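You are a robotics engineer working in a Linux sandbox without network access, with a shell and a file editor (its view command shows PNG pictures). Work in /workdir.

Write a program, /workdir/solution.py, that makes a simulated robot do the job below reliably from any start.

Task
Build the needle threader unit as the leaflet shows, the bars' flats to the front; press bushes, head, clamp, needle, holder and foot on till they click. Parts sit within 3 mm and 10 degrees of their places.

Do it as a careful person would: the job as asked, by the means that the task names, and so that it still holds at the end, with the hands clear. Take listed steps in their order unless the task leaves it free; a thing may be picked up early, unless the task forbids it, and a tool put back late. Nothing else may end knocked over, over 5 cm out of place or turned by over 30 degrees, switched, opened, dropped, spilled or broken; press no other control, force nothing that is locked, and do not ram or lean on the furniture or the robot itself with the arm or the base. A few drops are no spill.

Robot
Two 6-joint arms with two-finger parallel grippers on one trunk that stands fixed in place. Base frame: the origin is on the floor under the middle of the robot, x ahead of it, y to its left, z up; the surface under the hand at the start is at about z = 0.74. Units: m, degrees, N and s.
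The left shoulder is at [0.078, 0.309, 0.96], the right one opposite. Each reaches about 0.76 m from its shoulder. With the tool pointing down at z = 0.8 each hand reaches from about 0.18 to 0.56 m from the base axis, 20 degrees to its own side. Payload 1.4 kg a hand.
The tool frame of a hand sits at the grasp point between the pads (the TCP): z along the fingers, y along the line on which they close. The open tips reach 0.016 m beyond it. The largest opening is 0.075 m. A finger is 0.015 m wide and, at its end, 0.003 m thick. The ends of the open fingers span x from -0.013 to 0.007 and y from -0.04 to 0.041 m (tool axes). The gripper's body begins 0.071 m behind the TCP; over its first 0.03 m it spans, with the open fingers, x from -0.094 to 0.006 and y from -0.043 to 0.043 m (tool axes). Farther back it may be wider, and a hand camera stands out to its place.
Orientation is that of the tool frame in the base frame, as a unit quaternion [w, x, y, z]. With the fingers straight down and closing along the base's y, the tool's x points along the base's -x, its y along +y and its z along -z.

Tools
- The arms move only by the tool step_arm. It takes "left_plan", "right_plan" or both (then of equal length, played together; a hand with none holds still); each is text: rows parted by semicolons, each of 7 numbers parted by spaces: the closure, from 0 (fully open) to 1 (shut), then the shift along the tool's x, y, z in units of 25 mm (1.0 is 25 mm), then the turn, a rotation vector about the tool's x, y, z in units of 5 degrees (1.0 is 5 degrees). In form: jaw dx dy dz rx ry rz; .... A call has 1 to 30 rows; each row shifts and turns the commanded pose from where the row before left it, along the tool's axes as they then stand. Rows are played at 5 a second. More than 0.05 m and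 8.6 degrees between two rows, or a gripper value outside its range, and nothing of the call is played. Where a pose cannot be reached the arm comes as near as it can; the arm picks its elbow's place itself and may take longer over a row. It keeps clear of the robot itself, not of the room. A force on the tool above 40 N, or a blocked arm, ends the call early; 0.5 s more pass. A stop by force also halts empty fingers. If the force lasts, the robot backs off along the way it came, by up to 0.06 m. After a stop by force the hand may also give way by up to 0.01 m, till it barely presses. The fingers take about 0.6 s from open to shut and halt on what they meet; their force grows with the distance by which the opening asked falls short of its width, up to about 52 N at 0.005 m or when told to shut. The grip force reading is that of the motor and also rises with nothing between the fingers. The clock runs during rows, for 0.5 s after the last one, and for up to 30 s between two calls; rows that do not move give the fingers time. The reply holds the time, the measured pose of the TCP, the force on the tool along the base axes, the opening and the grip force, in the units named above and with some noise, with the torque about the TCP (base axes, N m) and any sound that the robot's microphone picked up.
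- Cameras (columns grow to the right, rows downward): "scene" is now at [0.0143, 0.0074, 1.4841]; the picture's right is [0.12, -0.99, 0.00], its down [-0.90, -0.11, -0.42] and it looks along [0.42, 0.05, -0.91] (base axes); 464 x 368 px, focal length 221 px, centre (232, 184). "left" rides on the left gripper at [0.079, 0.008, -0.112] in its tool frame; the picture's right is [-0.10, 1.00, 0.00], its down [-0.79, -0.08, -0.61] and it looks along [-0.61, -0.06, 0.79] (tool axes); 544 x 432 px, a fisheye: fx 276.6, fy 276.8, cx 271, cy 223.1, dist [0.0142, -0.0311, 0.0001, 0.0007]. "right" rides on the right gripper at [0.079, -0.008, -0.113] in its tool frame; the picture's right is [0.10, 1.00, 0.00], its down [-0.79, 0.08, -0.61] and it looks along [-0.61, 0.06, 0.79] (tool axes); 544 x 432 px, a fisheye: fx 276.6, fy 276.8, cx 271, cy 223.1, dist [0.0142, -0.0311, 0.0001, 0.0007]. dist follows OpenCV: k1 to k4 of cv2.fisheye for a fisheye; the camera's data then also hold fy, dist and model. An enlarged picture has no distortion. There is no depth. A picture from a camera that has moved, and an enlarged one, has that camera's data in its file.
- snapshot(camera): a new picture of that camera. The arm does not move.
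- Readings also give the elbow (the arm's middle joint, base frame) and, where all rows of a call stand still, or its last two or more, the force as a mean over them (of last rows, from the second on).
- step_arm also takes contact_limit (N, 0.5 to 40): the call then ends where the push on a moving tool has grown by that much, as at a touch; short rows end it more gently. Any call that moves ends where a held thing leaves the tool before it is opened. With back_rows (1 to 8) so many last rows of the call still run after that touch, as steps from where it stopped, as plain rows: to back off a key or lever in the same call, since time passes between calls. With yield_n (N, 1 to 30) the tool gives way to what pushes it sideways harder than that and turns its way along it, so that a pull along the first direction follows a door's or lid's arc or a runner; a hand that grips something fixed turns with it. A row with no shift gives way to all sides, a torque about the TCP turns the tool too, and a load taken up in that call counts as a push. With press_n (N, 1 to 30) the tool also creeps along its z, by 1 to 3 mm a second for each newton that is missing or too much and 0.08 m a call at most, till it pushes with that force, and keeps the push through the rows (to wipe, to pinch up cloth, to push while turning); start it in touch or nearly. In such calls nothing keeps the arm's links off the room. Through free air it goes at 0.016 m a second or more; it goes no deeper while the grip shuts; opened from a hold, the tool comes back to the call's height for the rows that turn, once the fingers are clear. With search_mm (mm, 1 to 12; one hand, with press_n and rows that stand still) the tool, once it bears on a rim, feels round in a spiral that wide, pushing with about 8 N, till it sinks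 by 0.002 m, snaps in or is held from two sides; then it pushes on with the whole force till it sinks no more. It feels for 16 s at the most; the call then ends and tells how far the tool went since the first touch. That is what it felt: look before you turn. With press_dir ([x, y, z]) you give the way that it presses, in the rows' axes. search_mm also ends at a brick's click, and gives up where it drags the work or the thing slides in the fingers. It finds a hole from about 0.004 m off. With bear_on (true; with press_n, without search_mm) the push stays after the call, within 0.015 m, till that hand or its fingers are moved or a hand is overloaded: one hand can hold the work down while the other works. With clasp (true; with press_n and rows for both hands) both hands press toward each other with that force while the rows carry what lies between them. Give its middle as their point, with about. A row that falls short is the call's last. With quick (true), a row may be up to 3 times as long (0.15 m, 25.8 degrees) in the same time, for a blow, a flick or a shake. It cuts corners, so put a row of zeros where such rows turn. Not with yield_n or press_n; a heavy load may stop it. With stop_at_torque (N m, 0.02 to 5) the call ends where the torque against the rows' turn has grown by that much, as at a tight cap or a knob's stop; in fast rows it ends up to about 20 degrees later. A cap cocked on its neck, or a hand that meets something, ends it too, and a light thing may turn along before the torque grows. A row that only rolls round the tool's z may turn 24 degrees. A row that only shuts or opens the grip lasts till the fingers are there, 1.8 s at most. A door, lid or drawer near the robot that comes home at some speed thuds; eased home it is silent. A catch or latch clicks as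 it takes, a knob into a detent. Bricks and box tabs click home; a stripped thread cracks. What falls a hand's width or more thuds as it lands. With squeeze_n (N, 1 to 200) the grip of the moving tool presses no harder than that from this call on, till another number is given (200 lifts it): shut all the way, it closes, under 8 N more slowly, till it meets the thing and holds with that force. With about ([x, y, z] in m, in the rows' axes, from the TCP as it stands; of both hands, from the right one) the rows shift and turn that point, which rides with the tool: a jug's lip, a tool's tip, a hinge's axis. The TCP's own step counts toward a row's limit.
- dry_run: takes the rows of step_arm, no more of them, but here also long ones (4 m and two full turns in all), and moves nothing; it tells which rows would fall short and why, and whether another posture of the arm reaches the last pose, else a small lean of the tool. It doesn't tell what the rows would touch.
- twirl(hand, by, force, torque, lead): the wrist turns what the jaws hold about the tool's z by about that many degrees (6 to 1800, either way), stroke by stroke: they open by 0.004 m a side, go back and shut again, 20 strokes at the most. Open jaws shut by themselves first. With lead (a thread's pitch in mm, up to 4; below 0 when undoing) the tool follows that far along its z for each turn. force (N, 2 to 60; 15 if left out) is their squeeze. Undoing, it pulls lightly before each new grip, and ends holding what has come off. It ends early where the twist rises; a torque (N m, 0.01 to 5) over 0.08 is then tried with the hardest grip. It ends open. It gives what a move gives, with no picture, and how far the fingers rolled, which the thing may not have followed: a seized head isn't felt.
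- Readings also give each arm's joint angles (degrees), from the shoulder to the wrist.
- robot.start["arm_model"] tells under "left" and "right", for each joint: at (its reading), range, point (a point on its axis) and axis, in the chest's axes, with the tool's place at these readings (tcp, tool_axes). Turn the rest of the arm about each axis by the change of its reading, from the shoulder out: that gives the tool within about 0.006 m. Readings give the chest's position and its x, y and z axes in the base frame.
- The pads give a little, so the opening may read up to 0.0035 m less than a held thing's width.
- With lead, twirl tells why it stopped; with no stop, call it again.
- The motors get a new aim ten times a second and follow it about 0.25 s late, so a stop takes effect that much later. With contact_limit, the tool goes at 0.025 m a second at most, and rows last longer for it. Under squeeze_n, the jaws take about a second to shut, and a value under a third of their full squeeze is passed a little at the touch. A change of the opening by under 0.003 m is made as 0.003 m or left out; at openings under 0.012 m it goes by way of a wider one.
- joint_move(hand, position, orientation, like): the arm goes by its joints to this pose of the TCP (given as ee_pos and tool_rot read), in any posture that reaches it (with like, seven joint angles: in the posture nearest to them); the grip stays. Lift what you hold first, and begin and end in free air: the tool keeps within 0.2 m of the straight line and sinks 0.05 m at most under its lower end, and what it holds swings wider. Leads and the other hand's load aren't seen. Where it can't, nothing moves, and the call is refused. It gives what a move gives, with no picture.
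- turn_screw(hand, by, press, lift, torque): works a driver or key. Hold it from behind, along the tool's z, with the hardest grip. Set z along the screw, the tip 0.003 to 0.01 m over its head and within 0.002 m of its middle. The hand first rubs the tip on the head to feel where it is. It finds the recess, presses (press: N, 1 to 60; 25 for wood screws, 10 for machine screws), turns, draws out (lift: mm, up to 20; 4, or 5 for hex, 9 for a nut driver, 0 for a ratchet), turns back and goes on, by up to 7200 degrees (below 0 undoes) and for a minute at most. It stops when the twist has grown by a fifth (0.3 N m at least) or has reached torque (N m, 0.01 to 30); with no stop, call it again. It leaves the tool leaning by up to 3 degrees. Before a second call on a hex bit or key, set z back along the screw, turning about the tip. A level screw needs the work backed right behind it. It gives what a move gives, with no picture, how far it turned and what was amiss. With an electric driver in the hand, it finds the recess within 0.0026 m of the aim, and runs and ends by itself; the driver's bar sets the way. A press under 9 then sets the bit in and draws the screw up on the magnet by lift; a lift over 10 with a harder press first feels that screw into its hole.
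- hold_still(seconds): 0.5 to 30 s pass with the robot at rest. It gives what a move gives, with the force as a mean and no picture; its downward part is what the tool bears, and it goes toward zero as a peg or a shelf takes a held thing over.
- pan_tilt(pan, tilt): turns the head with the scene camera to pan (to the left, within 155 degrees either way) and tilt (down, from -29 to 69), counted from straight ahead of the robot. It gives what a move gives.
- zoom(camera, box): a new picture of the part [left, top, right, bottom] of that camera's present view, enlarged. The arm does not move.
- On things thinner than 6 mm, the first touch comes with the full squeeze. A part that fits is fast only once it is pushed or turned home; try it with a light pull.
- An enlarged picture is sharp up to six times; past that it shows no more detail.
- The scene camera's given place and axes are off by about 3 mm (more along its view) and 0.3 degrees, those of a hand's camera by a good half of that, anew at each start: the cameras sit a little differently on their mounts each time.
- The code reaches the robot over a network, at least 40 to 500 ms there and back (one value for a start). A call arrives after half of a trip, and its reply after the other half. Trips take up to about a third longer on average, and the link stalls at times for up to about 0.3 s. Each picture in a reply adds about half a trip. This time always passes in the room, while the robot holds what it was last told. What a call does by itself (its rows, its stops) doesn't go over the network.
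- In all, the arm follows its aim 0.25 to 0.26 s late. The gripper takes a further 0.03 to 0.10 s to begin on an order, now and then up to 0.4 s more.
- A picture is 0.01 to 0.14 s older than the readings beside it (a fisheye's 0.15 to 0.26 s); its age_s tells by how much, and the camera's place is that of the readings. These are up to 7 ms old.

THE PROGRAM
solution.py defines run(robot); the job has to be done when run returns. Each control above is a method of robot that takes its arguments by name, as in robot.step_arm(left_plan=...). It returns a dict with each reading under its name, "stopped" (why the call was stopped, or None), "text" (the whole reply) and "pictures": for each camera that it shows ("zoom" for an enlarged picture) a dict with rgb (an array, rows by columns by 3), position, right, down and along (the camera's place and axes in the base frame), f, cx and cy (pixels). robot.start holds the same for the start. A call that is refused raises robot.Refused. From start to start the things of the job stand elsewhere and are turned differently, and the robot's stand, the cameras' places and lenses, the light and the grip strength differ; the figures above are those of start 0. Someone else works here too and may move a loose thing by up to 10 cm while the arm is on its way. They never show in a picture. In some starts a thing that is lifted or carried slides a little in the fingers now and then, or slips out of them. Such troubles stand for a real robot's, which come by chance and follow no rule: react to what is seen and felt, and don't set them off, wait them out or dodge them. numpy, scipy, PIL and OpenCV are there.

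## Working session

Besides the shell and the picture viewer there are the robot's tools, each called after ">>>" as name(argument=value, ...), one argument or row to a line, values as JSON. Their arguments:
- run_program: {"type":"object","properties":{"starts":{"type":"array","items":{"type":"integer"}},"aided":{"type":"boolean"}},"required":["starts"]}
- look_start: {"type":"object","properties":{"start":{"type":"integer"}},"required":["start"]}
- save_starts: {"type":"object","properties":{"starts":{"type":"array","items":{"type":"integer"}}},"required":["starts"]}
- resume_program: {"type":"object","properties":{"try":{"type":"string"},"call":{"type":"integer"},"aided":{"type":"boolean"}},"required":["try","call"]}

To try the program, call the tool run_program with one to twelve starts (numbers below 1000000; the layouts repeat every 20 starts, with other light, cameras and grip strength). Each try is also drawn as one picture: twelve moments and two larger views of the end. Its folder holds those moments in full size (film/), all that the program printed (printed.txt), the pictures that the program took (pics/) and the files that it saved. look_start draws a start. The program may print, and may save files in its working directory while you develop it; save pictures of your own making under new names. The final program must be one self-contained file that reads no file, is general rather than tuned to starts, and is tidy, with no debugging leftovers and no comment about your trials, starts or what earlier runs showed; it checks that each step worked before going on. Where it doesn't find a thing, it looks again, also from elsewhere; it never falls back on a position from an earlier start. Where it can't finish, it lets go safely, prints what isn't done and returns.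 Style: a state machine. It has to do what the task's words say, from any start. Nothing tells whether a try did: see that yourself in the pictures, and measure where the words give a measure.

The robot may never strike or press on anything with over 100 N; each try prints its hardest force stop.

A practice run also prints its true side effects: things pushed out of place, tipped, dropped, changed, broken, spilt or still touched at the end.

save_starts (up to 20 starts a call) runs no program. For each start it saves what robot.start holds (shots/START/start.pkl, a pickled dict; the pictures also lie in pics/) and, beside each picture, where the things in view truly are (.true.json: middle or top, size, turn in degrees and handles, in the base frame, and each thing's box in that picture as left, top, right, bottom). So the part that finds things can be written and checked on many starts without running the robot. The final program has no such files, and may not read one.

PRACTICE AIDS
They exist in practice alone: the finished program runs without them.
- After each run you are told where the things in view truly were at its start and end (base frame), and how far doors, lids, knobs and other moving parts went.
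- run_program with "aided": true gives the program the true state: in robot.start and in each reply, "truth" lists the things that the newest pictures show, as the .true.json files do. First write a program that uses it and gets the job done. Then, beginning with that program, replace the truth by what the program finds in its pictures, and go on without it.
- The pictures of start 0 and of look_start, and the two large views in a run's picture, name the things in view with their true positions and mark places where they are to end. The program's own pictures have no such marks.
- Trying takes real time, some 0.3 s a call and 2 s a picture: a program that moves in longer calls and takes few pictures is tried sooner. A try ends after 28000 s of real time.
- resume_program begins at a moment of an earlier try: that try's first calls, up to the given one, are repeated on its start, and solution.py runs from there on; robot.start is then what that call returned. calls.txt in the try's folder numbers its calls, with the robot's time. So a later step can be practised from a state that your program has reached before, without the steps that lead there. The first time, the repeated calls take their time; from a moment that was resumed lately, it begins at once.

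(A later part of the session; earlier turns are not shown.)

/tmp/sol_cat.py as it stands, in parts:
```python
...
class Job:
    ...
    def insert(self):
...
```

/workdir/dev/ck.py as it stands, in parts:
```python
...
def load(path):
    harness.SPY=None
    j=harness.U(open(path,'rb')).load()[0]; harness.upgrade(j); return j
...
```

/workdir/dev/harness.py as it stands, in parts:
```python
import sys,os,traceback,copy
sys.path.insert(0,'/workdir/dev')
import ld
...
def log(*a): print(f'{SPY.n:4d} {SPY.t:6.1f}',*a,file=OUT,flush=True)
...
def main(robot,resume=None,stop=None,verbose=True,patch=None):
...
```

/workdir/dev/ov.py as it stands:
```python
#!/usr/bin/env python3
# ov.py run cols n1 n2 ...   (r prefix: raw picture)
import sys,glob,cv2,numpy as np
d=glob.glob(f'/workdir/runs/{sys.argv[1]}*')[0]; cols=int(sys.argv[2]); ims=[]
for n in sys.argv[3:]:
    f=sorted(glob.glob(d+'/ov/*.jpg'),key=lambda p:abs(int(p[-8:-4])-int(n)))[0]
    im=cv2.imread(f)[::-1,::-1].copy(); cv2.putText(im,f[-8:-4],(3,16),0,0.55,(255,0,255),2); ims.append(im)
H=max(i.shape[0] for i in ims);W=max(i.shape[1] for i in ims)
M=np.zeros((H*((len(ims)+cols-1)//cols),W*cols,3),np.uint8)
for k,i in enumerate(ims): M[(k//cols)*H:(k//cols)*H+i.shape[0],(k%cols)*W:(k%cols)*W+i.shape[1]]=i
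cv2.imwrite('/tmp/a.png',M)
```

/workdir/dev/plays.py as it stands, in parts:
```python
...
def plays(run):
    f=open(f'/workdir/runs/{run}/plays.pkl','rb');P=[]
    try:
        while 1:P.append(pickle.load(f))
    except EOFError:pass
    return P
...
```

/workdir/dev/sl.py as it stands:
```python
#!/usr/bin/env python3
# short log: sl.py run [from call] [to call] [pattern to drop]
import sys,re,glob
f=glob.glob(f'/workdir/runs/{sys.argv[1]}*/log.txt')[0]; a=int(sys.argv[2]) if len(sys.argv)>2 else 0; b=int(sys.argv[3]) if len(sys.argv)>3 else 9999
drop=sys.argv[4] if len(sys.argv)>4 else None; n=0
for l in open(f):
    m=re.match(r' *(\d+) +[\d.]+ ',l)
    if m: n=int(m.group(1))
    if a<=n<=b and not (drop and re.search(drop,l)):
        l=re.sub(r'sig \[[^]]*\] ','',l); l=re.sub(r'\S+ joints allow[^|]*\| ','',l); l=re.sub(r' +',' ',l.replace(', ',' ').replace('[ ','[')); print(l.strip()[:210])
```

>>> run_program(
  starts=[540,541,542,543,544,545,546,547,548,549,550,551],
  aided=true,
)

```text
start 540: the program ran to its end; ended at 1578 s after 771 calls; force stops 0; side effects: none; picture: runs/057_start540/film.png
truly, at the start (base frame, m): threader shaft middle [0.42, 0.14, 0.812], turned -90.0 degrees; needle bar middle [0.421, -0.13, 0.818], turned -90.0 degrees; presser bar middle [0.421, -0.195, 0.835], turned -90.0 degrees; oil ring middle [0.35, -0.13, 0.764], turned -90.0 degrees; presser spring middle [0.35, -0.195, 0.778], turned -90.0 degrees; presser collar middle [0.35, -0.26, 0.765], turned -90.0 degrees; return spring middle [0.42, 0.205, 0.772], turned -90.0 degrees; threader lever middle [0.35, 0.155, 0.766], turned -90.0 degrees; stop collar middle [0.35, 0.23, 0.765], turned -90.0 degrees; bronze bush middle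 [0.452, -0.088, 0.761], turned 123.0 degrees; bronze bush middle [0.453, 0.095, 0.761], turned -6.0 degrees; threader head middle [0.294, 0.136, 0.767], turned -90.0 degrees; needle clamp middle [0.29, -0.136, 0.77], turned -90.0 degrees; foot holder middle [0.288, -0.195, 0.771], turned -90.0 degrees; zigzag foot middle [0.285, -0.26, 0.765], turned -90.0 degrees; head frame middle [0.35, 0.005, 0.818], turned -90.0 degrees
truly, at the end (base frame, m): threader shaft middle [0.342, 0.021, 0.838], turned -90.0 degrees; needle bar middle [0.349, -0.007, 0.844], turned -90.0 degrees; presser bar middle [0.368, -0.007, 0.861], turned -88.0 degrees; oil ring middle [0.348, -0.007, 0.86], turned -104.0 degrees; presser spring middle [0.367, -0.007, 0.874], turned -90.0 degrees; presser collar middle [0.367, -0.007, 0.895], turned -81.0 degrees; return spring middle [0.342, 0.021, 0.86], turned -167.0 degrees; threader lever middle [0.342, 0.036, 0.876], turned -92.0 degrees; stop collar middle [0.342, 0.022, 0.883], turned -128.0 degrees; bronze bush middle [0.348, -0.007, 0.848], turned 124.0 degrees; bronze bush middle [0.367, -0.007, 0.849], turned -2.0 degrees; threader head middle [0.346, 0.018, 0.893], turned -91.0 degrees; needle clamp middle [0.348, -0.014, 0.91], turned -90.0 degrees; machine needle middle [0.348, -0.007, 0.931], turned -90.0 degrees; foot holder middle [0.365, -0.007, 0.944], turned -89.0 degrees; zigzag foot middle [0.353, -0.007, 0.952], turned -90.0 degrees
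release was cut short: the hand has stopped short
All parts are fitted.

start 541: the program ran to its end; ended at 1409 s after 686 calls; force stops 0; side effects: none; picture: runs/057_start541/film.png
truly, at the start (base frame, m): threader shaft middle [0.47, 0.24, 0.812], turned -90.0 degrees; needle bar middle [0.471, -0.03, 0.818], turned -90.0 degrees; presser bar middle [0.471, -0.095, 0.835], turned -90.0 degrees; oil ring middle [0.4, -0.03, 0.764], turned -90.0 degrees; presser spring middle [0.4, -0.095, 0.778], turned -90.0 degrees; presser collar middle [0.4, -0.16, 0.765], turned -90.0 degrees; return spring middle [0.47, 0.305, 0.772], turned -90.0 degrees; threader lever middle [0.4, 0.255, 0.766], turned -90.0 degrees; stop collar middle [0.4, 0.33, 0.765], turned -90.0 degrees; bronze bush middle [0.474, 0.376, 0.761], turned 26.0 degrees; bronze bush middle [0.496, 0.277, 0.761], turned 84.0 degrees; threader head middle [0.344, 0.236, 0.767], turned -90.0 degrees; needle clamp middle [0.34, -0.036, 0.77], turned -90.0 degrees; foot holder middle [0.338, -0.095, 0.771], turned -90.0 degrees; zigzag foot middle [0.335, -0.16, 0.765], turned -90.0 degrees; head frame middle [0.4, 0.105, 0.818], turned -90.0 degrees
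truly, at the end (base frame, m): threader shaft middle [0.392, 0.121, 0.838], turned -91.0 degrees; needle bar middle [0.399, 0.093, 0.844], turned -89.0 degrees; presser bar middle [0.417, 0.093, 0.861], turned -88.0 degrees; oil ring middle [0.398, 0.093, 0.861], turned -41.0 degrees; presser spring middle [0.417, 0.093, 0.874], turned -45.0 degrees; presser collar middle [0.417, 0.093, 0.895], turned -73.0 degrees; return spring middle [0.392, 0.121, 0.86], turned 180.0 degrees; threader lever middle [0.392, 0.136, 0.876], turned -93.0 degrees; stop collar middle [0.391, 0.122, 0.883], turned -145.0 degrees; bronze bush middle [0.398, 0.093, 0.849], turned -15.0 degrees; bronze bush middle [0.417, 0.093, 0.849], turned 29.0 degrees; threader head middle [0.396, 0.118, 0.893], turned -88.0 degrees; needle clamp middle [0.398, 0.087, 0.91], turned -88.0 degrees; machine needle middle [0.398, 0.093, 0.931], turned -90.0 degrees; foot holder middle [0.415, 0.093, 0.944], turned -90.0 degrees; zigzag foot middle [0.403, 0.093, 0.952], turned -90.0 degrees
All parts are fitted.

start 542: the program ran to its end; ended at 1249 s after 652 calls; force stops 0; side effects: none; picture: runs/057_start542/film.png
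truly, at the start (base frame, m): threader shaft middle [0.52, 0.19, 0.812], turned -90.0 degrees; needle bar middle [0.521, -0.08, 0.818], turned -90.0 degrees; presser bar middle [0.521, -0.145, 0.835], turned -90.0 degrees; oil ring middle [0.45, -0.08, 0.764], turned -90.0 degrees; presser spring middle [0.45, -0.145, 0.778], turned -90.0 degrees; presser collar middle [0.45, -0.21, 0.765], turned -90.0 degrees; threader lever middle [0.45, 0.205, 0.766], turned -90.0 degrees; stop collar middle [0.45, 0.28, 0.765], turned -90.0 degrees; bronze bush middle [0.574, 0.284, 0.761], turned 59.0 degrees; bronze bush middle [0.379, 0.267, 0.761], turned -52.0 degrees; threader head middle [0.395, 0.186, 0.767], turned -90.0 degrees; needle clamp middle [0.39, -0.086, 0.77], turned -90.0 degrees; foot holder middle [0.388, -0.145, 0.771], turned -90.0 degrees; zigzag foot middle [0.385, -0.21, 0.765], turned -90.0 degrees
truly, at the end (base frame, m): threader shaft middle [0.442, 0.071, 0.838], turned -91.0 degrees; needle bar middle [0.449, 0.043, 0.844], turned -90.0 degrees; presser bar middle [0.467, 0.043, 0.861], turned -91.0 degrees; oil ring middle [0.448, 0.043, 0.861], turned -105.0 degrees; presser spring middle [0.467, 0.043, 0.874], turned -44.0 degrees; return spring middle [0.442, 0.071, 0.86], turned 179.0 degrees; threader lever middle [0.442, 0.086, 0.876], turned -92.0 degrees; stop collar middle [0.442, 0.071, 0.883], turned -132.0 degrees; bronze bush middle [0.467, 0.043, 0.849], turned 26.0 degrees; bronze bush middle [0.448, 0.043, 0.849], turned -82.0 degrees; threader head middle [0.446, 0.068, 0.893], turned -88.0 degrees; needle clamp middle [0.448, 0.037, 0.91], turned -90.0 degrees; machine needle middle [0.448, 0.043, 0.931], turned -91.0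 degrees; foot holder middle [0.465, 0.043, 0.944], turned -89.0 degrees; zigzag foot middle [0.453, 0.043, 0.953], turned -91.0 degrees
All parts are fitted.

start 543: the program ran to its end; ended at 1329 s after 722 calls; force stops 0; side effects: none; picture: runs/057_start543/film.png
truly, at the start (base frame, m): threader shaft middle [0.42, 0.09, 0.812], turned -90.0 degrees; needle bar middle [0.421, -0.18, 0.818], turned -90.0 degrees; presser bar middle [0.421, -0.245, 0.835], turned -90.0 degrees; oil ring middle [0.35, -0.18, 0.764], turned -90.0 degrees; presser spring middle [0.35, -0.245, 0.778], turned -90.0 degrees; presser collar middle [0.35, -0.31, 0.765], turned -90.0 degrees; return spring middle [0.42, 0.155, 0.772], turned -90.0 degrees; threader lever middle [0.35, 0.105, 0.766], turned -90.0 degrees; stop collar middle [0.35, 0.18, 0.765], turned -90.0 degrees; bronze bush middle [0.418, 0.056, 0.761], turned -30.0 degrees; bronze bush middle [0.458, 0.168, 0.761], turned -81.0 degrees; threader head middle [0.295, 0.086, 0.767], turned -90.0 degrees; needle clamp middle [0.29, -0.186, 0.77], turned -90.0 degrees; foot holder middle [0.288, -0.245, 0.771], turned -90.0 degrees; zigzag foot middle [0.285, -0.31, 0.765], turned -90.0 degrees; head frame middle [0.35, -0.045, 0.818], turned -90.0 degrees
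truly, at the end (base frame, m): threader shaft middle [0.342, -0.029, 0.838], turned -88.0 degrees; needle bar middle [0.349, -0.057, 0.844], turned -90.0 degrees; presser bar middle [0.367, -0.057, 0.861], turned -91.0 degrees; oil ring middle [0.348, -0.057, 0.861], turned -104.0 degrees; presser spring middle [0.367, -0.057, 0.874], turned -90.0 degrees; presser collar middle [0.367, -0.057, 0.895], turned -75.0 degrees; return spring middle [0.342, -0.029, 0.86], turned -165.0 degrees; threader lever middle [0.342, -0.014, 0.876], turned -87.0 degrees; stop collar middle [0.342, -0.029, 0.883], turned -100.0 degrees; bronze bush middle [0.367, -0.057, 0.849], turned 105.0 degrees; bronze bush middle [0.348, -0.057, 0.849], turned -94.0 degrees; threader head middle [0.347, -0.032, 0.893], turned -89.0 degrees; needle clamp middle [0.348, -0.064, 0.91], turned -90.0 degrees; machine needle middle [0.348, -0.057, 0.931], turned -90.0 degrees; foot holder middle [0.365, -0.057, 0.944], turned -90.0 degrees; zigzag foot middle [0.353, -0.057, 0.952], turned -88.0 degrees
All parts are fitted.

start 544: the program ran to its end; ended at 1670 s after 740 calls; force stops 0; side effects: none; picture: runs/057_start544/film.png
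truly, at the start (base frame, m): threader shaft middle [0.57, 0.24, 0.812], turned -90.0 degrees; needle bar middle [0.571, -0.03, 0.818], turned -90.0 degrees; presser bar middle [0.571, -0.095, 0.835], turned -90.0 degrees; oil ring middle [0.5, -0.03, 0.764], turned -90.0 degrees; presser spring middle [0.5, -0.095, 0.778], turned -90.0 degrees; presser collar middle [0.5, -0.16, 0.765], turned -90.0 degrees; threader lever middle [0.5, 0.255, 0.766], turned -90.0 degrees; stop collar middle [0.5, 0.33, 0.765], turned -90.0 degrees; bronze bush middle [0.55, 0.357, 0.761], turned -161.0 degrees; bronze bush middle [0.403, 0.009, 0.761], turned -150.0 degrees; threader head middle [0.444, 0.236, 0.767], turned -90.0 degrees; needle clamp middle [0.44, -0.036, 0.77], turned -90.0 degrees; foot holder middle [0.438, -0.095, 0.771], turned -90.0 degrees; zigzag foot middle [0.435, -0.16, 0.765], turned -90.0 degrees
truly, at the end (base frame, m): threader shaft middle [0.492, 0.121, 0.838], turned -91.0 degrees; needle bar middle [0.499, 0.093, 0.844], turned -89.0 degrees; presser bar middle [0.517, 0.093, 0.861], turned -90.0 degrees; oil ring middle [0.498, 0.093, 0.861], turned -44.0 degrees; presser spring middle [0.517, 0.093, 0.874], turned -45.0 degrees; presser collar middle [0.517, 0.093, 0.895], turned -60.0 degrees; return spring middle [0.492, 0.121, 0.86], turned 180.0 degrees; threader lever middle [0.492, 0.136, 0.876], turned -92.0 degrees; stop collar middle [0.492, 0.122, 0.883], turned -133.0 degrees; bronze bush middle [0.498, 0.093, 0.849], turned -174.0 degrees; bronze bush middle [0.517, 0.093, 0.849], turned -154.0 degrees; threader head middle [0.496, 0.118, 0.893], turned -91.0 degrees; needle clamp middle [0.498, 0.087, 0.91], turned -90.0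 degrees; machine needle middle [0.498, 0.093, 0.931], turned -90.0 degrees; foot holder middle [0.515, 0.093, 0.944], turned -90.0 degrees; zigzag foot middle [0.503, 0.093, 0.953], turned -90.0 degrees
All parts are fitted.

start 545: the program ran to its end; ended at 1507 s after 812 calls; force stops 0; side effects: none; picture: runs/057_start545/film.png
truly, at the start (base frame, m): threader shaft middle [0.47, 0.14, 0.812], turned -90.0 degrees; needle bar middle [0.471, -0.13, 0.818], turned -90.0 degrees; presser bar middle [0.471, -0.195, 0.835], turned -90.0 degrees; oil ring middle [0.4, -0.13, 0.764], turned -90.0 degrees; presser spring middle [0.4, -0.195, 0.778], turned -90.0 degrees; presser collar middle [0.4, -0.26, 0.765], turned -90.0 degrees; return spring middle [0.47, 0.205, 0.772], turned -90.0 degrees; threader lever middle [0.4, 0.155, 0.766], turned -90.0 degrees; stop collar middle [0.4, 0.23, 0.765], turned -90.0 degrees; bronze bush middle [0.231, 0.145, 0.761], turned -23.0 degrees; bronze bush middle [0.523, 0.094, 0.761], turned 126.0 degrees; threader head middle [0.345, 0.136, 0.767], turned -90.0 degrees; needle clamp middle [0.34, -0.136, 0.77], turned -90.0 degrees; foot holder middle [0.338, -0.195, 0.771], turned -90.0 degrees; zigzag foot middle [0.335, -0.26, 0.765], turned -90.0 degrees; head frame middle [0.4, 0.005, 0.818], turned -90.0 degrees
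truly, at the end (base frame, m): threader shaft middle [0.392, 0.021, 0.838], turned -91.0 degrees; needle bar middle [0.399, -0.007, 0.844], turned -89.0 degrees; presser bar middle [0.417, -0.007, 0.861], turned -90.0 degrees; oil ring middle [0.398, -0.007, 0.861], turned -104.0 degrees; presser spring middle [0.417, -0.007, 0.874], turned -105.0 degrees; presser collar middle [0.417, -0.007, 0.895], turned -76.0 degrees; return spring middle [0.392, 0.021, 0.86], turned -166.0 degrees; threader lever middle [0.392, 0.036, 0.876], turned -90.0 degrees; stop collar middle [0.392, 0.021, 0.883], turned -121.0 degrees; bronze bush middle [0.417, -0.007, 0.849], turned -85.0 degrees; bronze bush middle [0.398, -0.007, 0.849], turned 127.0 degrees; threader head middle [0.397, 0.018, 0.893], turned -89.0 degrees; needle clamp middle [0.398, -0.014, 0.91], turned -89.0 degrees; machine needle middle [0.398, -0.007, 0.931], turned -91.0 degrees; foot holder middle [0.415, -0.007, 0.944], turned -89.0 degrees; zigzag foot middle [0.403, -0.007, 0.952], turned -90.0 degrees
All parts are fitted.

start 546: the program ran to its end; ended at 1657 s after 786 calls; force stops 0; side effects: none; picture: runs/057_start546/film.png
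truly, at the start (base frame, m): threader shaft middle [0.47, 0.24, 0.812], turned -90.0 degrees; needle bar middle [0.471, -0.03, 0.818], turned -90.0 degrees; presser bar middle [0.471, -0.095, 0.835], turned -90.0 degrees; oil ring middle [0.4, -0.03, 0.764], turned -90.0 degrees; presser spring middle [0.4, -0.095, 0.778], turned -90.0 degrees; presser collar middle [0.4, -0.16, 0.765], turned -90.0 degrees; threader lever middle [0.4, 0.255, 0.766], turned -90.0 degrees; stop collar middle [0.4, 0.33, 0.765], turned -90.0 degrees; bronze bush middle [0.37, -0.024, 0.761], turned -160.0 degrees; bronze bush middle [0.534, 0.333, 0.747], turned 63.0 degrees; threader head middle [0.344, 0.236, 0.767], turned -90.0 degrees; needle clamp middle [0.34, -0.036, 0.77], turned -90.0 degrees; foot holder middle [0.338, -0.095, 0.771], turned -90.0 degrees; zigzag foot middle [0.335, -0.16, 0.765], turned -90.0 degrees; head frame middle [0.4, 0.105, 0.818], turned -90.0 degrees; threader parts board middle [0.375, 0.105, 0.758], turned -90.0 degrees
truly, at the end (base frame, m): threader shaft middle [0.392, 0.121, 0.838], turned -90.0 degrees; needle bar middle [0.399, 0.093, 0.844], turned -90.0 degrees; presser bar middle [0.417, 0.093, 0.861], turned -90.0 degrees; oil ring middle [0.398, 0.093, 0.861], turned -44.0 degrees; presser spring middle [0.417, 0.093, 0.874], turned -30.0 degrees; presser collar middle [0.417, 0.093, 0.895], turned -60.0 degrees; return spring middle [0.392, 0.121, 0.86], turned 178.0 degrees; threader lever middle [0.392, 0.136, 0.876], turned -93.0 degrees; stop collar middle [0.392, 0.122, 0.883], turned -134.0 degrees; bronze bush middle [0.417, 0.093, 0.849], turned -144.0 degrees; bronze bush middle [0.398, 0.093, 0.849], turned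 -18.0 degrees; threader head middle [0.396, 0.118, 0.893], turned -89.0 degrees; needle clamp middle [0.398, 0.086, 0.91], turned -90.0 degrees; machine needle middle [0.398, 0.093, 0.931], turned -90.0 degrees; foot holder middle [0.414, 0.093, 0.944], turned -92.0 degrees; zigzag foot middle [0.403, 0.093, 0.952], turned -90.0 degrees
All parts are fitted.

start 547: the program ran to its end; ended at 1464 s after 791 calls; force stops 0; side effects: none; picture: runs/057_start547/film.png
truly, at the start (base frame, m): threader shaft middle [0.52, 0.14, 0.812], turned -90.0 degrees; needle bar middle [0.521, -0.13, 0.818], turned -90.0 degrees; presser bar middle [0.521, -0.195, 0.835], turned -90.0 degrees; oil ring middle [0.45, -0.13, 0.764], turned -90.0 degrees; presser spring middle [0.45, -0.195, 0.778], turned -90.0 degrees; presser collar middle [0.45, -0.26, 0.765], turned -90.0 degrees; return spring middle [0.52, 0.205, 0.772], turned -90.0 degrees; threader lever middle [0.45, 0.155, 0.766], turned -90.0 degrees; stop collar middle [0.45, 0.23, 0.765], turned -90.0 degrees; bronze bush middle [0.306, 0.222, 0.761], turned -97.0 degrees; bronze bush middle [0.289, 0.058, 0.761], turned 149.0 degrees; threader head middle [0.394, 0.136, 0.767], turned -90.0 degrees; needle clamp middle [0.39, -0.136, 0.77], turned -90.0 degrees; foot holder middle [0.388, -0.195, 0.771], turned -90.0 degrees; zigzag foot middle [0.385, -0.26, 0.765], turned -90.0 degrees; head frame middle [0.45, 0.005, 0.818], turned -90.0 degrees
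truly, at the end (base frame, m): threader shaft middle [0.442, 0.021, 0.838], turned -90.0 degrees; needle bar middle [0.449, -0.007, 0.844], turned -90.0 degrees; presser bar middle [0.467, -0.007, 0.861], turned -88.0 degrees; oil ring middle [0.448, -0.007, 0.86], turned -106.0 degrees; presser spring middle [0.467, -0.007, 0.874], turned -105.0 degrees; presser collar middle [0.467, -0.007, 0.895], turned -61.0 degrees; return spring middle [0.442, 0.021, 0.86], turned -167.0 degrees; threader lever middle [0.442, 0.036, 0.876], turned -91.0 degrees; stop collar middle [0.442, 0.022, 0.883], turned -118.0 degrees; bronze bush middle [0.448, -0.007, 0.848], turned -80.0 degrees; bronze bush middle [0.467, -0.007, 0.849], turned 122.0 degrees; threader head middle [0.447, 0.018, 0.893], turned -90.0 degrees; needle clamp middle [0.448, -0.014, 0.91], turned -90.0 degrees; machine needle middle [0.448, -0.007, 0.931], turned -90.0 degrees; foot holder middle [0.465, -0.007, 0.944], turned -90.0 degrees; zigzag foot middle [0.454, -0.007, 0.953], turned -91.0 degrees
All parts are fitted.

start 548: the program ran to its end; ended at 1396 s after 669 calls; force stops 0; side effects: none; picture: runs/057_start548/film.png
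truly, at the start (base frame, m): threader shaft middle [0.57, 0.14, 0.812], turned -90.0 degrees; needle bar middle [0.571, -0.13, 0.818], turned -90.0 degrees; presser bar middle [0.571, -0.195, 0.835], turned -90.0 degrees; oil ring middle [0.5, -0.13, 0.764], turned -90.0 degrees; presser spring middle [0.5, -0.195, 0.778], turned -90.0 degrees; presser collar middle [0.5, -0.26, 0.765], turned -90.0 degrees; return spring middle [0.57, 0.205, 0.772], turned -90.0 degrees; threader lever middle [0.5, 0.155, 0.766], turned -90.0 degrees; stop collar middle [0.5, 0.23, 0.765], turned -90.0 degrees; bronze bush middle [0.635, 0.248, 0.748], turned 91.0 degrees; bronze bush middle [0.394, 0.079, 0.761], turned -95.0 degrees; threader head middle [0.445, 0.136, 0.767], turned -90.0 degrees; needle clamp middle [0.44, -0.136, 0.77], turned -90.0 degrees; foot holder middle [0.438, -0.195, 0.771], turned -90.0 degrees; zigzag foot middle [0.435, -0.26, 0.765], turned -90.0 degrees; head frame middle [0.5, 0.005, 0.818], turned -90.0 degrees
truly, at the end (base frame, m): threader shaft middle [0.492, 0.021, 0.838], turned -90.0 degrees; needle bar middle [0.499, -0.007, 0.844], turned -90.0 degrees; presser bar middle [0.517, -0.007, 0.861], turned -88.0 degrees; oil ring middle [0.498, -0.007, 0.861], turned -104.0 degrees; presser spring middle [0.517, -0.007, 0.874], turned -106.0 degrees; presser collar middle [0.517, -0.007, 0.895], turned -75.0 degrees; return spring middle [0.492, 0.021, 0.86], turned -174.0 degrees; threader lever middle [0.492, 0.036, 0.876], turned -93.0 degrees; stop collar middle [0.491, 0.021, 0.883], turned -120.0 degrees; bronze bush middle [0.498, -0.007, 0.849], turned 60.0 degrees; bronze bush middle [0.517, -0.007, 0.849], turned -107.0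 degrees; threader head middle [0.496, 0.018, 0.893], turned -89.0 degrees; needle clamp middle [0.498, -0.013, 0.91], turned -90.0 degrees; machine needle middle [0.498, -0.007, 0.931], turned -89.0 degrees; foot holder middle [0.515, -0.007, 0.944], turned -90.0 degrees; zigzag foot middle [0.503, -0.007, 0.952], turned -90.0 degrees
All parts are fitted.

start 549: the program ran to its end; ended at 1485 s after 804 calls; force stops 0; side effects: none; picture: runs/057_start549/film.png
truly, at the start (base frame, m): threader shaft middle [0.42, 0.09, 0.812], turned -90.0 degrees; needle bar middle [0.421, -0.18, 0.818], turned -90.0 degrees; presser bar middle [0.421, -0.245, 0.835], turned -90.0 degrees; oil ring middle [0.35, -0.18, 0.764], turned -90.0 degrees; presser spring middle [0.35, -0.245, 0.778], turned -90.0 degrees; presser collar middle [0.35, -0.31, 0.765], turned -90.0 degrees; return spring middle [0.42, 0.155, 0.772], turned -90.0 degrees; threader lever middle [0.35, 0.105, 0.766], turned -90.0 degrees; stop collar middle [0.35, 0.18, 0.765], turned -90.0 degrees; bronze bush middle [0.237, -0.256, 0.761], turned 116.0 degrees; bronze bush middle [0.267, 0.009, 0.761], turned -131.0 degrees; threader head middle [0.295, 0.086, 0.767], turned -90.0 degrees; needle clamp middle [0.29, -0.186, 0.77], turned -90.0 degrees; foot holder middle [0.288, -0.245, 0.771], turned -90.0 degrees; zigzag foot middle [0.285, -0.31, 0.765], turned -90.0 degrees; head frame middle [0.35, -0.045, 0.818], turned -90.0 degrees
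truly, at the end (base frame, m): threader shaft middle [0.343, -0.029, 0.838], turned -91.0 degrees; needle bar middle [0.349, -0.057, 0.844], turned -92.0 degrees; presser bar middle [0.368, -0.057, 0.861], turned -90.0 degrees; oil ring middle [0.349, -0.057, 0.861], turned -105.0 degrees; presser spring middle [0.368, -0.057, 0.874], turned -90.0 degrees; presser collar middle [0.367, -0.057, 0.895], turned -74.0 degrees; return spring middle [0.342, -0.029, 0.86], turned -166.0 degrees; threader lever middle [0.343, -0.014, 0.876], turned -91.0 degrees; stop collar middle [0.342, -0.028, 0.883], turned -119.0 degrees; bronze bush middle [0.348, -0.057, 0.849], turned 75.0 degrees; bronze bush middle [0.367, -0.057, 0.849], turned -145.0 degrees; threader head middle [0.347, -0.032, 0.893], turned -90.0 degrees; needle clamp middle [0.348, -0.064, 0.91], turned -90.0 degrees; machine needle middle [0.348, -0.057, 0.931], turned -90.0 degrees; foot holder middle [0.365, -0.057, 0.944], turned -90.0 degrees; zigzag foot middle [0.353, -0.058, 0.953], turned -90.0 degrees
All parts are fitted.

start 550: the program ran to its end; ended at 1476 s after 722 calls; force stops 0; side effects: none; picture: runs/057_start550/film.png
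truly, at the start (base frame, m): threader shaft middle [0.52, 0.24, 0.812], turned -90.0 degrees; needle bar middle [0.521, -0.03, 0.818], turned -90.0 degrees; presser bar middle [0.521, -0.095, 0.835], turned -90.0 degrees; oil ring middle [0.45, -0.03, 0.764], turned -90.0 degrees; presser spring middle [0.45, -0.095, 0.778], turned -90.0 degrees; presser collar middle [0.45, -0.16, 0.765], turned -90.0 degrees; threader lever middle [0.45, 0.255, 0.766], turned -90.0 degrees; stop collar middle [0.45, 0.33, 0.765], turned -90.0 degrees; bronze bush middle [0.313, 0.177, 0.761], turned -65.0 degrees; bronze bush middle [0.295, 0.333, 0.761], turned 6.0 degrees; threader head middle [0.394, 0.236, 0.767], turned -90.0 degrees; needle clamp middle [0.39, -0.036, 0.77], turned -90.0 degrees; foot holder middle [0.388, -0.095, 0.771], turned -90.0 degrees; zigzag foot middle [0.385, -0.16, 0.765], turned -90.0 degrees; head frame middle [0.45, 0.105, 0.818], turned -90.0 degrees; threader parts board middle [0.425, 0.105, 0.758], turned -90.0 degrees
truly, at the end (base frame, m): threader shaft middle [0.442, 0.121, 0.838], turned -90.0 degrees; needle bar middle [0.449, 0.093, 0.844], turned -90.0 degrees; presser bar middle [0.467, 0.093, 0.861], turned -89.0 degrees; oil ring middle [0.448, 0.093, 0.861], turned -44.0 degrees; presser spring middle [0.467, 0.093, 0.874], turned -44.0 degrees; presser collar middle [0.467, 0.093, 0.895], turned -77.0 degrees; return spring middle [0.442, 0.121, 0.86], turned -179.0 degrees; threader lever middle [0.442, 0.136, 0.876], turned -92.0 degrees; stop collar middle [0.441, 0.122, 0.883], turned -138.0 degrees; bronze bush middle [0.467, 0.093, 0.849], turned -66.0 degrees; bronze bush middle [0.448, 0.093, 0.849], turned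 -75.0 degrees; threader head middle [0.446, 0.118, 0.893], turned -89.0 degrees; needle clamp middle [0.448, 0.087, 0.91], turned -89.0 degrees; machine needle middle [0.448, 0.093, 0.931], turned -90.0 degrees; foot holder middle [0.464, 0.093, 0.944], turned -90.0 degrees; zigzag foot middle [0.453, 0.093, 0.953], turned -90.0 degrees
All parts are fitted.

start 551: the program ran to its end; ended at 1366 s after 669 calls; force stops 0; side effects: none; picture: runs/057_start551/film.png
truly, at the start (base frame, m): threader shaft middle [0.42, 0.29, 0.812], turned -90.0 degrees; needle bar middle [0.421, 0.02, 0.818], turned -90.0 degrees; presser bar middle [0.421, -0.045, 0.835], turned -90.0 degrees; oil ring middle [0.35, 0.02, 0.764], turned -90.0 degrees; presser spring middle [0.35, -0.045, 0.778], turned -90.0 degrees; presser collar middle [0.35, -0.11, 0.765], turned -90.0 degrees; return spring middle [0.42, 0.355, 0.772], turned -90.0 degrees; threader lever middle [0.35, 0.305, 0.766], turned -90.0 degrees; stop collar middle [0.35, 0.38, 0.765], turned -90.0 degrees; bronze bush middle [0.386, 0.278, 0.761], turned 62.0 degrees; bronze bush middle [0.231, 0.145, 0.761], turned -18.0 degrees; threader head middle [0.294, 0.286, 0.767], turned -90.0 degrees; needle clamp middle [0.29, 0.014, 0.77], turned -90.0 degrees; foot holder middle [0.288, -0.045, 0.771], turned -90.0 degrees; zigzag foot middle [0.285, -0.11, 0.765], turned -90.0 degrees; head frame middle [0.35, 0.155, 0.818], turned -90.0 degrees
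truly, at the end (base frame, m): threader shaft middle [0.342, 0.171, 0.838], turned -91.0 degrees; needle bar middle [0.349, 0.143, 0.844], turned -89.0 degrees; presser bar middle [0.367, 0.143, 0.861], turned -91.0 degrees; oil ring middle [0.348, 0.143, 0.861], turned -45.0 degrees; presser spring middle [0.367, 0.143, 0.874], turned -60.0 degrees; presser collar middle [0.367, 0.143, 0.895], turned -44.0 degrees; return spring middle [0.342, 0.172, 0.86], turned 167.0 degrees; threader lever middle [0.342, 0.186, 0.876], turned -93.0 degrees; stop collar middle [0.341, 0.172, 0.883], turned -152.0 degrees; bronze bush middle [0.348, 0.143, 0.849], turned 11.0 degrees; bronze bush middle [0.367, 0.143, 0.849], turned 25.0 degrees; threader head middle [0.346, 0.168, 0.893], turned -91.0 degrees; needle clamp middle [0.348, 0.137, 0.91], turned -88.0 degrees; machine needle middle [0.348, 0.143, 0.931], turned -89.0 degrees; foot holder middle [0.364, 0.143, 0.944], turned -91.0 degrees; zigzag foot middle [0.353, 0.143, 0.952], turned -90.0 degrees
All parts are fitted.
```

```bash
cd /workdir; python3 dev/summ.py 057 s | cut -c1-200; grep -h "RECONSIDER" runs/057_*/log.txt | awk '{$1=$2="";print}' | sort | uniq -c | sort -k3 | awk '{$1="";print}' | cut -c1-70 | paste - - | head -30; grep -h "MOVED" runs/057_*/log.txt | grep -v bush | cut -c1-130 | head -20
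```

```text
057_start540 calls 771 real 2256
    95 front bush   r30>30/12 r30>30/20 r15>15/25  c85 n16  rel@155 <snap> rel@177
   221 needle bar   r16>16/40  c46 n12  <pop> w w w <snap>
   638 holder       r0>0/8 r0>0/25  c88 n30  w w w back_off@670 w w w <snap> T:the hand has stopped short recover@699 rel@723
057_start541 calls 686 real 1935
    91 front bush   l15>-30/20 l15>-30/20 l-15>-15/20  c76 n11  miss_part@97 search@97 w <snap> <pop> <snap> rel@164
057_start542 calls 652 real 1662
057_start543 calls 722 real 1812
057_start544 calls 740 real 2171
    48 rear bush    l-45>-15/25 l-15>-30/25  c70 n15  miss_part@62 w <snap>
   269 presser spri l-45>0/40 l0>0/30  c61 n20  rel@327
057_start545 calls 812 real 2171
   102 front bush   l-29>-30/20 r30>30/20 r15>15/25  c112 n35  w rel@188 <snap> rel@211
057_start546 calls 786 real 2322
    91 front bush   l7>-86/20 l-1>-85/28 l-84>-79/44 l-84>-79/44 l-70>-30/20 l-15>-15/16  c144 n37  low@98 rel@183 w rel@214 <snap> rel@232
   718 foot         l0>0/32  c66 n19  w w w back_off@750 w w w <snap>
057_start547 calls 791 real 1997
   102 front bush   l-47>-30/25 r30>30/25 r15>15/25  c95 n22  rel@168 <snap> rel@194
   245 needle bar   r16>16/40  c35 n6  <pop> <snap>
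057_start548 calls 669 real 1891
057_start549 calls 804 real 2280
   104 front bush   r60>30/12 r30>30/20 r15>15/16  c79 n12  w rel@160 <snap> rel@180
   215 needle bar   r16>16/40  c36 n3  <pop> w w w <snap>
   596 clamp        r0>0/12  c56 n16  w w w back_off@634 <snap>
057_start550 calls 722 real 2035
    90 front bush   l45>-30/16 l-15>-15/20  c80 n28  w <snap> rel@167
057_start551 calls 669 real 1954
    89 front bush   l16>-30/30 l-30>-30/20 l-15>-15/20  c85 n17  rel@150 <snap> rel@171
 RECONSIDER carry foot True new, old: 0.99/32 0.70/35	 RECONSIDER carry head True new, old: 0.22/56 -0.00/51
 RECONSIDER carry presser bar True new, old: 0.30/47 -0.09/47	 RECONSIDER carry presser bar True new, old: 0.31/53 0.15/62
 RECONSIDER carry presser bar True new, old: 0.76/6 0.11/6	 RECONSIDER carry presser bar True new, old: 0.79/7 0.07/7
 RECONSIDER carry return spring True new, old: 0.19/175 0.06/181	 RECONSIDER check needle bar False new, old: 0.09/36 0.39/36
 RECONSIDER check needle bar False new, old: 0.11/37 0.68/37	 RECONSIDER check needle bar False new, old: 0.16/33 0.68/33
 RECONSIDER check needle bar False new, old: 0.16/34 0.67/34	 RECONSIDER check needle bar False new, old: 0.18/30 0.73/31
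 RECONSIDER check needle bar False new, old: 0.18/33 0.52/34	 RECONSIDER check needle bar False new, old: 0.18/36 0.65/35
 RECONSIDER check needle bar False new, old: 0.19/36 0.52/37	 RECONSIDER check needle bar False new, old: 0.20/34 0.45/36
 RECONSIDER check needle bar False new, old: 0.21/33 0.67/33	 RECONSIDER check needle bar False new, old: 0.25/27 0.76/28
 RECONSIDER check needle bar False new, old: 0.26/31 0.68/31	 RECONSIDER check presser bar False new, old: 0.15/27 0.43/28
 RECONSIDER check presser bar False new, old: 0.19/20 0.72/16	 RECONSIDER check presser bar False new, old: 0.25/21 0.50/22
 RECONSIDER check presser bar False new, old: 0.29/24 0.34/26	 RECONSIDER check presser bar False new, old: 0.33/18 0.58/20
 RECONSIDER check presser bar False new, old: 0.39/15 0.75/15	 RECONSIDER check presser bar False new, old: 0.39/16 0.52/16
 RECONSIDER check presser bar False new, old: 0.39/18 0.40/22	 RECONSIDER check presser bar False new, old: 0.40/16 0.43/18
 RECONSIDER check presser bar False new, old: 0.48/17 0.41/19	 RECONSIDER check presser bar False new, old: 0.58/12 0.51/19
 RECONSIDER check presser bar False new, old: 0.63/12 0.46/22	 RECONSIDER check shaft False new, old: 0.04/31 0.48/32
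 RECONSIDER check shaft False new, old: 0.06/37 0.35/37	 RECONSIDER check shaft False new, old: 0.07/31 0.45/32
 RECONSIDER check shaft False new, old: 0.07/31 0.48/32	 RECONSIDER check shaft False new, old: 0.08/31 0.49/32
 RECONSIDER check shaft False new, old: 0.08/32 0.49/32	 RECONSIDER check shaft False new, old: 0.10/21 0.55/21
 RECONSIDER check shaft False new, old: 0.11/21 0.52/23	 RECONSIDER check shaft False new, old: 0.11/30 0.35/30
 RECONSIDER check shaft False new, old: 0.13/29 0.58/29	 RECONSIDER check shaft False new, old: 0.13/32 0.53/32
 RECONSIDER check shaft False new, old: 0.20/32 0.62/31	
 174  307.5       MOVED presser bar [-1.3 -1.2  3.1] yaw -1/1 tilt 1/0 [467.  43. 946.]
 213  391.0       MOVED presser bar [-1.   0.1 -7.2] yaw 3/0 tilt 2/1 [462.  -9. 943.]
```

```bash
cd /workdir; n=$(grep TROUBLE runs/057_start540/log.txt | head -1 | awk '{print $1}'); python3 dev/sl.py 057_start540 $((n-8)) $((n+16)) 'nudge|settle|real|alt' | cut -c1-170
```

```text
691 1434.2 push depth 6.4 xy [-1.1 0.8] tilt [0.9 0.2] M [0.02 -0.06 -0.02] F [-3.6 -2.5 1.3]
692 1437.6 wiggle 0.5 depth 6.4 -> 6.2 [-0.9 0.37 -0.17] F [-0.3 -0.7 2.9]
693 1441.0 wiggle 1.2 depth 6.2 -> 6.3 [0.9 -0.51 0.02] F [-2.4 -3.5 2.3]
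694 1444.4 wiggle 2 depth 6.3 -> 6.2 [-0.34 -0.03 -0.03] F [0.6 0.8 4.3]
694 1444.4 PRESS holder gap 11.6 off [-1.34 0.76 6.23] tilt [1.15 0.22] yaw -1.3
695 1446.0 push depth 5.3 xy [-1. 0.2] tilt [1.1 0.3] M [0. 0.05 -0.01] F [-0.9 -1.5 8.6]
696 1447.8 !! step_arm None heard: snap
696 1447.8 push depth -0.8 xy [-2. 1.1] tilt [1.6 0.7] M [0.02 0. 0. ] F [-2.4 -0.6 9.5]
697 1449.1 push depth -0.6 xy [-2.1 1. ] tilt [1.6 0.6] M [0.02 -0.03 0.04] F [-1.7 -1.5 -0.6]
697 1449.1 RELEASE holder gap 11.6 off [-1.84 1.22 -0.58] tilt [1.61 0.64] yaw -1.2
699 1453.9 TROUBLE the hand has stopped short
699 1453.9 RECOVER holder
700 1455.2 PLAN holder
700 1455.2 APPROACH holder right (0 25) (0 25) at [362. -11. 936.]
704 1462.0 fit W all 0.55/1951 part 0.54/131 right [-0.6 -1.2 0.2 0.1 0.0 0.1] presser b [-0.1 -0.4 1.8] needle ba [0.0 0.2 -0.1] shaft [-0.1 -0.3 -4.6]
704 1462.0 true holder [0.8 -0.4 -0.6] yaw -2/-2 tilt 1/0
705 1462.0 fit Z all 0.44/1291 part 0.46/205 right [1.3 0.0 -0.3 0.0 -0.1 -0.3] presser b [-0.2 -0.7 1.7] needle ba [-0.1 -0.4 0.7] shaft [-0.0 -1.2 -4.9]
705 1462.0 true holder [2. -0.6 -0.6] yaw -2/-2 tilt 1/1
705 1462.0 GRASP holder
706 1465.9 slide 20 miss [-2.65 0.97 -1.9 -0.34 0.11 0.24] F [0.4 0.3 0.8] gap 26.5
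710 1472.8 slide 14 miss [0.39 -1.07 -1.25 0.17 0.07 0.03] F [0.7 1.2 1.6] gap 26.5
714 1477.0 fit Z all 0.51/961 part 0.57/243 right [-2.4 -0.4 0.4 -0.1 0.2 0.6] presser b [0.0 0.3 1.1] needle ba [0.1 0.8 0.3] shaft [-0.1 0.3 -5.7]
714 1477.0 true holder [-0.9 -0. -0.6] yaw -2/-2 tilt 1/0
```

```bash
cd /workdir; grep -A1 -E "^(697|698|699|700|701) " runs/057_start540/raw.txt | cut -c1-330; python3 - <<'E'
import pickle,numpy as np
np.set_printoptions(precision=2,suppress=True,linewidth=200)
f=open('/workdir/runs/057_start540/plays.pkl','rb')
while True:
    try: d=pickle.load(f)
    except EOFError: break
    if 696<=d['n']<=702:
        print(d['n'],d['by'],'t %.1f'%(d['t']-d['t0']),len(d['aims']),'F',d['F'])
        for k in('a0','q0'): print('  ',k,np.degrees(d[k]))
        print('   a1',np.degrees(d['aims'][0])); print('   aN',np.degrees(d['aims'][-1])); print('   q ',np.degrees(d['q']))
E
grep -n "JOINT_RANGE" src/s1* | head -3
```

```text
697 step_arm 10755 -0.54948 -0.36471 -0.18719 0.01536; 1.00000 -0.00889 0.11204 -0.55099 -0.36519 -0.18682 0.01034; 1.00000 0.00000 0.00000 0.00000 0.00000 0.00000 0.00000'}
   right joints allow a turn about the tool's z of: [70.0, -160.0]
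698 step_arm 0000 0.00000 0.00000 0.00000 0.00000 0.00000; 0.65333 0.00000 0.00000 0.00000 0.00000 0.00000 0.00000; 0.65333 0.00000 0.00000 0.00000 0.00000 0.00000 0.00000'}
   right joints allow a turn about the tool's z of: [70.0, -160.0]
699 step_arm 0.00000 0.00000 0.00000 0.00000 0.00000; 0.65333 0.00000 0.00000 0.00000 0.00000 0.00000 0.00000; 0.65333 0.01199 -0.18898 -0.16990 -0.01370 -0.00323 -0.03404'}
   right joints allow a turn about the tool's z of: [70.0, -10.0]
700 hold_still {'seconds': 0.5}
   
701 joint_move 8554167), np.float64(0.009724329694746759), np.float64(0.9974979378020308), np.float64(0.02942363134035552)], 'like': [40.8, 41.3, 0.0, 45.1, 85.9, 92.3, 41.8]}
   
696 press t 1.8 5 F [-2.4 -0.6  9.5]
   a0 [40.16 43.32 56.75 80.47 93.9  41.16]
   q0 [40.11 39.78 54.82 81.52 92.37 41.21]
   a1 [40.16 44.4  57.38 80.1  94.36 41.15]
   aN [40.16 43.33 56.75 80.46 93.88 41.16]
   q  [40.29 40.35 55.29 81.09 92.36 41.21]
697 press t 1.3 3 F [-1.7 -1.5 -0.6]
   a0 [40.16 43.33 56.75 80.46 93.88 41.16]
   q0 [40.29 40.35 55.29 81.09 92.36 41.21]
   a1 [40.23 41.84 56.02 80.78 93.12 41.19]
   aN [40.29 40.35 55.29 81.09 92.36 41.21]
   q  [40.27 40.31 55.31 81.1  92.3  41.2 ]
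698 open_to t 1.4 3 F [-0.61 -0.91 -0.7 ]
   a0 [40.29 40.35 55.29 81.09 92.36 41.21]
   q0 [40.27 40.31 55.31 81.1  92.3  41.2 ]
   a1 [40.29 40.35 55.29 81.09 92.36 41.21]
   aN [40.29 40.35 55.29 81.09 92.36 41.21]
   q  [40.27 40.3  55.29 81.09 92.3  41.2 ]
699 slide t 3.4 13 F [-1.5 -3.2 -0.6]
   a0 [40.29 40.35 55.29 81.09 92.36 41.21]
   q0 [40.27 40.3  55.29 81.09 92.3  41.2 ]
   a1 [40.73 41.64 54.04 82.16 92.4  41.85]
   aN [40.8  42.26 44.27 90.62 92.36 41.8 ]
   q  [40.83 41.24 45.21 85.84 92.28 41.8 ]
702 open_to t 1.4 3 F [-0.12 -0.28  0.25]
   a0 [40.84 41.27 45.15 85.88 92.28 41.8 ]
   q0 [40.67 41.27 45.17 85.88 92.17 41.81]
   a1 [40.84 41.27 45.15 85.88 92.28 41.8 ]
   aN [40.84 41.27 45.15 85.88 92.28 41.8 ]
   q  [40.67 41.26 45.17 85.88 92.17 41.81]
68:JOINT_RANGE = np.array([[-148, 173], [-88, 118], [38, 175], [-88, 88], [2, 178], [-118, 118]]) * DEG
127:    return -99.0 if q is None else min((q - JOINT_RANGE[:, 0]).min(), (JOINT_RANGE[:, 1] - q).min()) / DEG
```

```bash
cd /workdir; f=$(ls runs/057_start548/ck/*align_presser_bar*|head -1); echo $f; grep -h "RECONSIDER check presser" runs/057_*/log.txt | cut -c1-90 | paste - <(ls -d runs/057_*) | awk '{print $NF,$(NF-2),$(NF-1)}'
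cat > solution.py <<E
import sys; sys.path.insert(0,'/workdir/dev'); import harness
from harness import *
def patch(job):
    old=Job.reconsider; left=[1]
    def re_(j,fit,a,b):
        r=old(j,fit,a,b)
        if harness.NOW[0]=='check' and left[0]:
            left[0]-=1; j.part.local=a; harness.log('FORCED'); return True
        return r
    Job.reconsider=re_
def run(robot): harness.main(robot,resume='/workdir/$f',stop=lambda j,s:s=='choose',patch=patch)
E
```

```text
runs/057_start548/ck/0156_align_presser_bar.pkl
runs/057_start540 0.48/17 0.41/19
runs/057_start541 0.39/16 0.52/16
runs/057_start542 0.39/18 0.40/22
runs/057_start543 0.15/27 0.43/28
runs/057_start544 0.39/15 0.75/15
runs/057_start545 0.63/12 0.46/22
runs/057_start546 0.58/12 0.51/19
runs/057_start547 0.33/18 0.58/20
runs/057_start548 0.40/16 0.43/18
runs/057_start549 0.29/24 0.34/26
runs/057_start550 0.19/20 0.72/16
runs/057_start551 0.25/21 0.50/22
```

>>> resume_program(
  try="057_start548",
  call=156,
  aided=true,
)

```text
start 548: the program ran to its end; ended at 424 s after 45 calls; force stops 0; side effects: none; picture: runs/058_start548/film.png
truly, at the start (base frame, m): threader shaft middle [0.57, 0.14, 0.812], turned -90.0 degrees; needle bar middle [0.571, -0.13, 0.818], turned -90.0 degrees; presser bar middle [0.571, -0.195, 0.835], turned -90.0 degrees; oil ring middle [0.5, -0.13, 0.764], turned -90.0 degrees; presser spring middle [0.5, -0.195, 0.778], turned -90.0 degrees; presser collar middle [0.5, -0.26, 0.765], turned -90.0 degrees; return spring middle [0.57, 0.205, 0.772], turned -90.0 degrees; threader lever middle [0.5, 0.155, 0.766], turned -90.0 degrees; stop collar middle [0.5, 0.23, 0.765], turned -90.0 degrees; bronze bush middle [0.635, 0.248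, 0.748], turned 91.0 degrees; bronze bush middle [0.394, 0.079, 0.761], turned -95.0 degrees; threader head middle [0.445, 0.136, 0.767], turned -90.0 degrees; needle clamp middle [0.44, -0.136, 0.77], turned -90.0 degrees; foot holder middle [0.438, -0.195, 0.771], turned -90.0 degrees; zigzag foot middle [0.435, -0.26, 0.765], turned -90.0 degrees; head frame middle [0.5, 0.005, 0.818], turned -90.0 degrees
truly, at the end (base frame, m): threader shaft middle [0.571, 0.14, 0.812], turned -90.0 degrees; needle bar middle [0.571, -0.13, 0.818], turned -90.0 degrees; presser bar middle [0.518, -0.007, 0.861], turned -90.0 degrees; oil ring middle [0.5, -0.13, 0.764], turned -90.0 degrees; presser spring middle [0.5, -0.195, 0.778], turned -90.0 degrees; presser collar middle [0.5, -0.26, 0.765], turned -90.0 degrees; return spring middle [0.57, 0.205, 0.772], turned -90.0 degrees; threader lever middle [0.5, 0.155, 0.766], turned -90.0 degrees; bronze bush middle [0.498, -0.007, 0.849], turned 60.0 degrees; bronze bush middle [0.517, -0.007, 0.849], turned -107.0 degrees; needle clamp middle [0.44, -0.137, 0.77], turned -90.0 degrees; machine needle middle [0.38, -0.13, 0.772], turned -90.0 degrees; foot holder middle [0.438, -0.195, 0.771], turned -90.0 degrees; zigzag foot middle [0.435, -0.26, 0.765], turned -90.0 degrees; head frame middle [0.5, 0.005, 0.818], turned -90.0 degrees; threader parts board middle [0.475, 0.005, 0.758], turned -90.0 degrees
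```

```bash
cd /workdir; python3 dev/sl.py 058_start548 170 260 'nudge|settle|real|alt' | cut -c1-130 | tail -42; a=$(grep "RECONSIDER check presser" runs/057_start545/log.txt | awk '{print $1}'); b=$(grep "RECONSIDER check presser" runs/057_start548/log.txt | awk '{print $1}'); python3 dev/ov.py 057_start545 1 $a; cp /tmp/a.png /tmp/b.png; python3 dev/ov.py 057_start548 1 $b; python3 -c "
import cv2,numpy as np
cv2.imwrite('/tmp/a.png',np.hstack([cv2.imread('/tmp/b.png'),cv2.imread('/tmp/a.png')]))"
```

```text
170 348.5 slide 15 miss [-1.02 0.2 3.13 0.03 -0.18 0.31] F [3. 2.2 1.2] gap 5.6
171 351.5 slide 15 miss [-1.29 0.8 1.08 0.12 -0.17 0.29] F [2.3 1.5 0.5] gap 5.6
172 354.5 slide 15 miss [-0.51 0.18 1.07 -0.07 0.01 0.26] F [1.9 0.8 0.1] gap 5.6
173 357.5 slide 15 miss [-0.87 0.58 0.53 -0.04 0.05 0.22] F [0. 0.4 0.1] gap 5.6
174 359.9 slide 6 miss [-0.34 -0.25 -0.86 -0.17 0.41 0.15] F [-2.3 -0.7 2.7] gap 5.6
174 359.9 RELEASE presser bar gap 5.6 off [1.11 0.55 -0.08] tilt [-0.41 -0.17] yaw -0.2
176 364.9 slide 35 miss [-2.02 1.04 1.03 0.08 0.24 -0.13] F [0.5 0.3 -0.4] gap 20.7
176 364.9 CHECK presser bar
177 364.9 fit Z all 0.57/1100 part 0.83/213 right [0.4 0.2 -0.3 0.0 -0.1 -0.0] presser b [0.1 -0.1 0.3 -0.4 0.8 1.1]
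177 364.9 true presser bar [-0.7 -0.5 -0.4] yaw -1/1 tilt 0/1
177 364.9 RECONSIDER check presser bar False new old: 0.33/17 0.37/18
177 364.9 FORCED
177 364.9 PLAN presser bar
177 364.9 APPROACH presser bar left (-32 45) (-32 45) at [515. -9. 787.]
184 388.5 fit W all 0.53/2226 part 0.05/183 left [-0.0 -0.1 -0.8 0.3 0.1 0.1]
184 388.5 MOVED presser bar [-0.8 -0.5 -9.4] yaw -1/1 tilt 0/1 [518. -7. 861.]
185 388.5 fit Z all 0.49/1158 part -0.12/171 left [0.2 -0.9 0.1 -0.1 -0.1 0.1]
185 388.5 true presser bar [-0.8 -0.5 -9.4] yaw -1/1 tilt 0/1
185 388.5 GRASP presser bar
186 392.8 slide 23 miss [0.86 1.6 -1.06 0.1 0.28 0.07] F [-2.8 0.1 0.3] gap 20.7
188 397.0 slide 15 miss [0.84 0.25 1.12 0.03 -0.09 -0.01] F [-1.7 1. 0.1] gap 20.7
189 397.0 fit Z all 0.45/972 part -0.09/193 left [-0.2 1.0 0.1 -0.1 -0.0 0.0]
189 397.0 true presser bar [-0.8 -0.5 -9.4] yaw -1/1 tilt 0/1
191 400.1 fit Z all 0.58/896 part 0.49/106 left [-0.2 -0.5 0.1 0.0 -0.0 0.0] presser b [-0.2 -0.2 -0.1 0.1 -0.3 -3.9]
191 400.1 true presser bar [-0.2 -0.1 -9.4] yaw -2/-3 tilt 1/1
191 400.1 INSERT presser bar gap 5.9 off [-0.01 -0.22 9.23] tilt [0.5 0.3] yaw -2.9
192 403.5 slide 10 miss [-0.74 1.11 -9.75 0.06 0.24 0.33] F [-3.3 2.8 8.2] gap 5.9
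196 411.7 wiggle 0.5 depth 8.9 -> 8.9 [0.33 0.28 0.01] F [-5.5 3.2 4.9]
197 415.1 wiggle 1.2 depth 8.9 -> 8.9 [-0.07 -0.25 0.01] F [-5. 3.7 4.6]
198 418.5 wiggle 2 depth 8.9 -> 8.9 [0.38 0.65 0.02] F [-4.9 3.1 4. ]
198 418.5 RELEASE presser bar gap 5.9 off [1.54 -0.43 8.93] tilt [-0.17 -0.02] yaw -0.3
200 423.5 slide 35 miss [-1.44 -0.42 -0.01 -0.06 0.02 -0.01] F [1.6 -0.3 -0.5] gap 20.7
200 423.5 CHECK presser bar
201 423.5 fit Z all 0.60/1123 part 0.80/169 left [0.7 0.7 -0.8 -0.1 0.0 -0.1] presser b [-0.1 -0.2 0.2 0.3 0.5 -2.5]
201 423.5 true presser bar [-0.1 0.8 -0.4] yaw 0/-3 tilt 0/1
201 423.5 RECONSIDER check presser bar False new old: 0.40/16 0.52/16
201 423.5 stopped by harness
```

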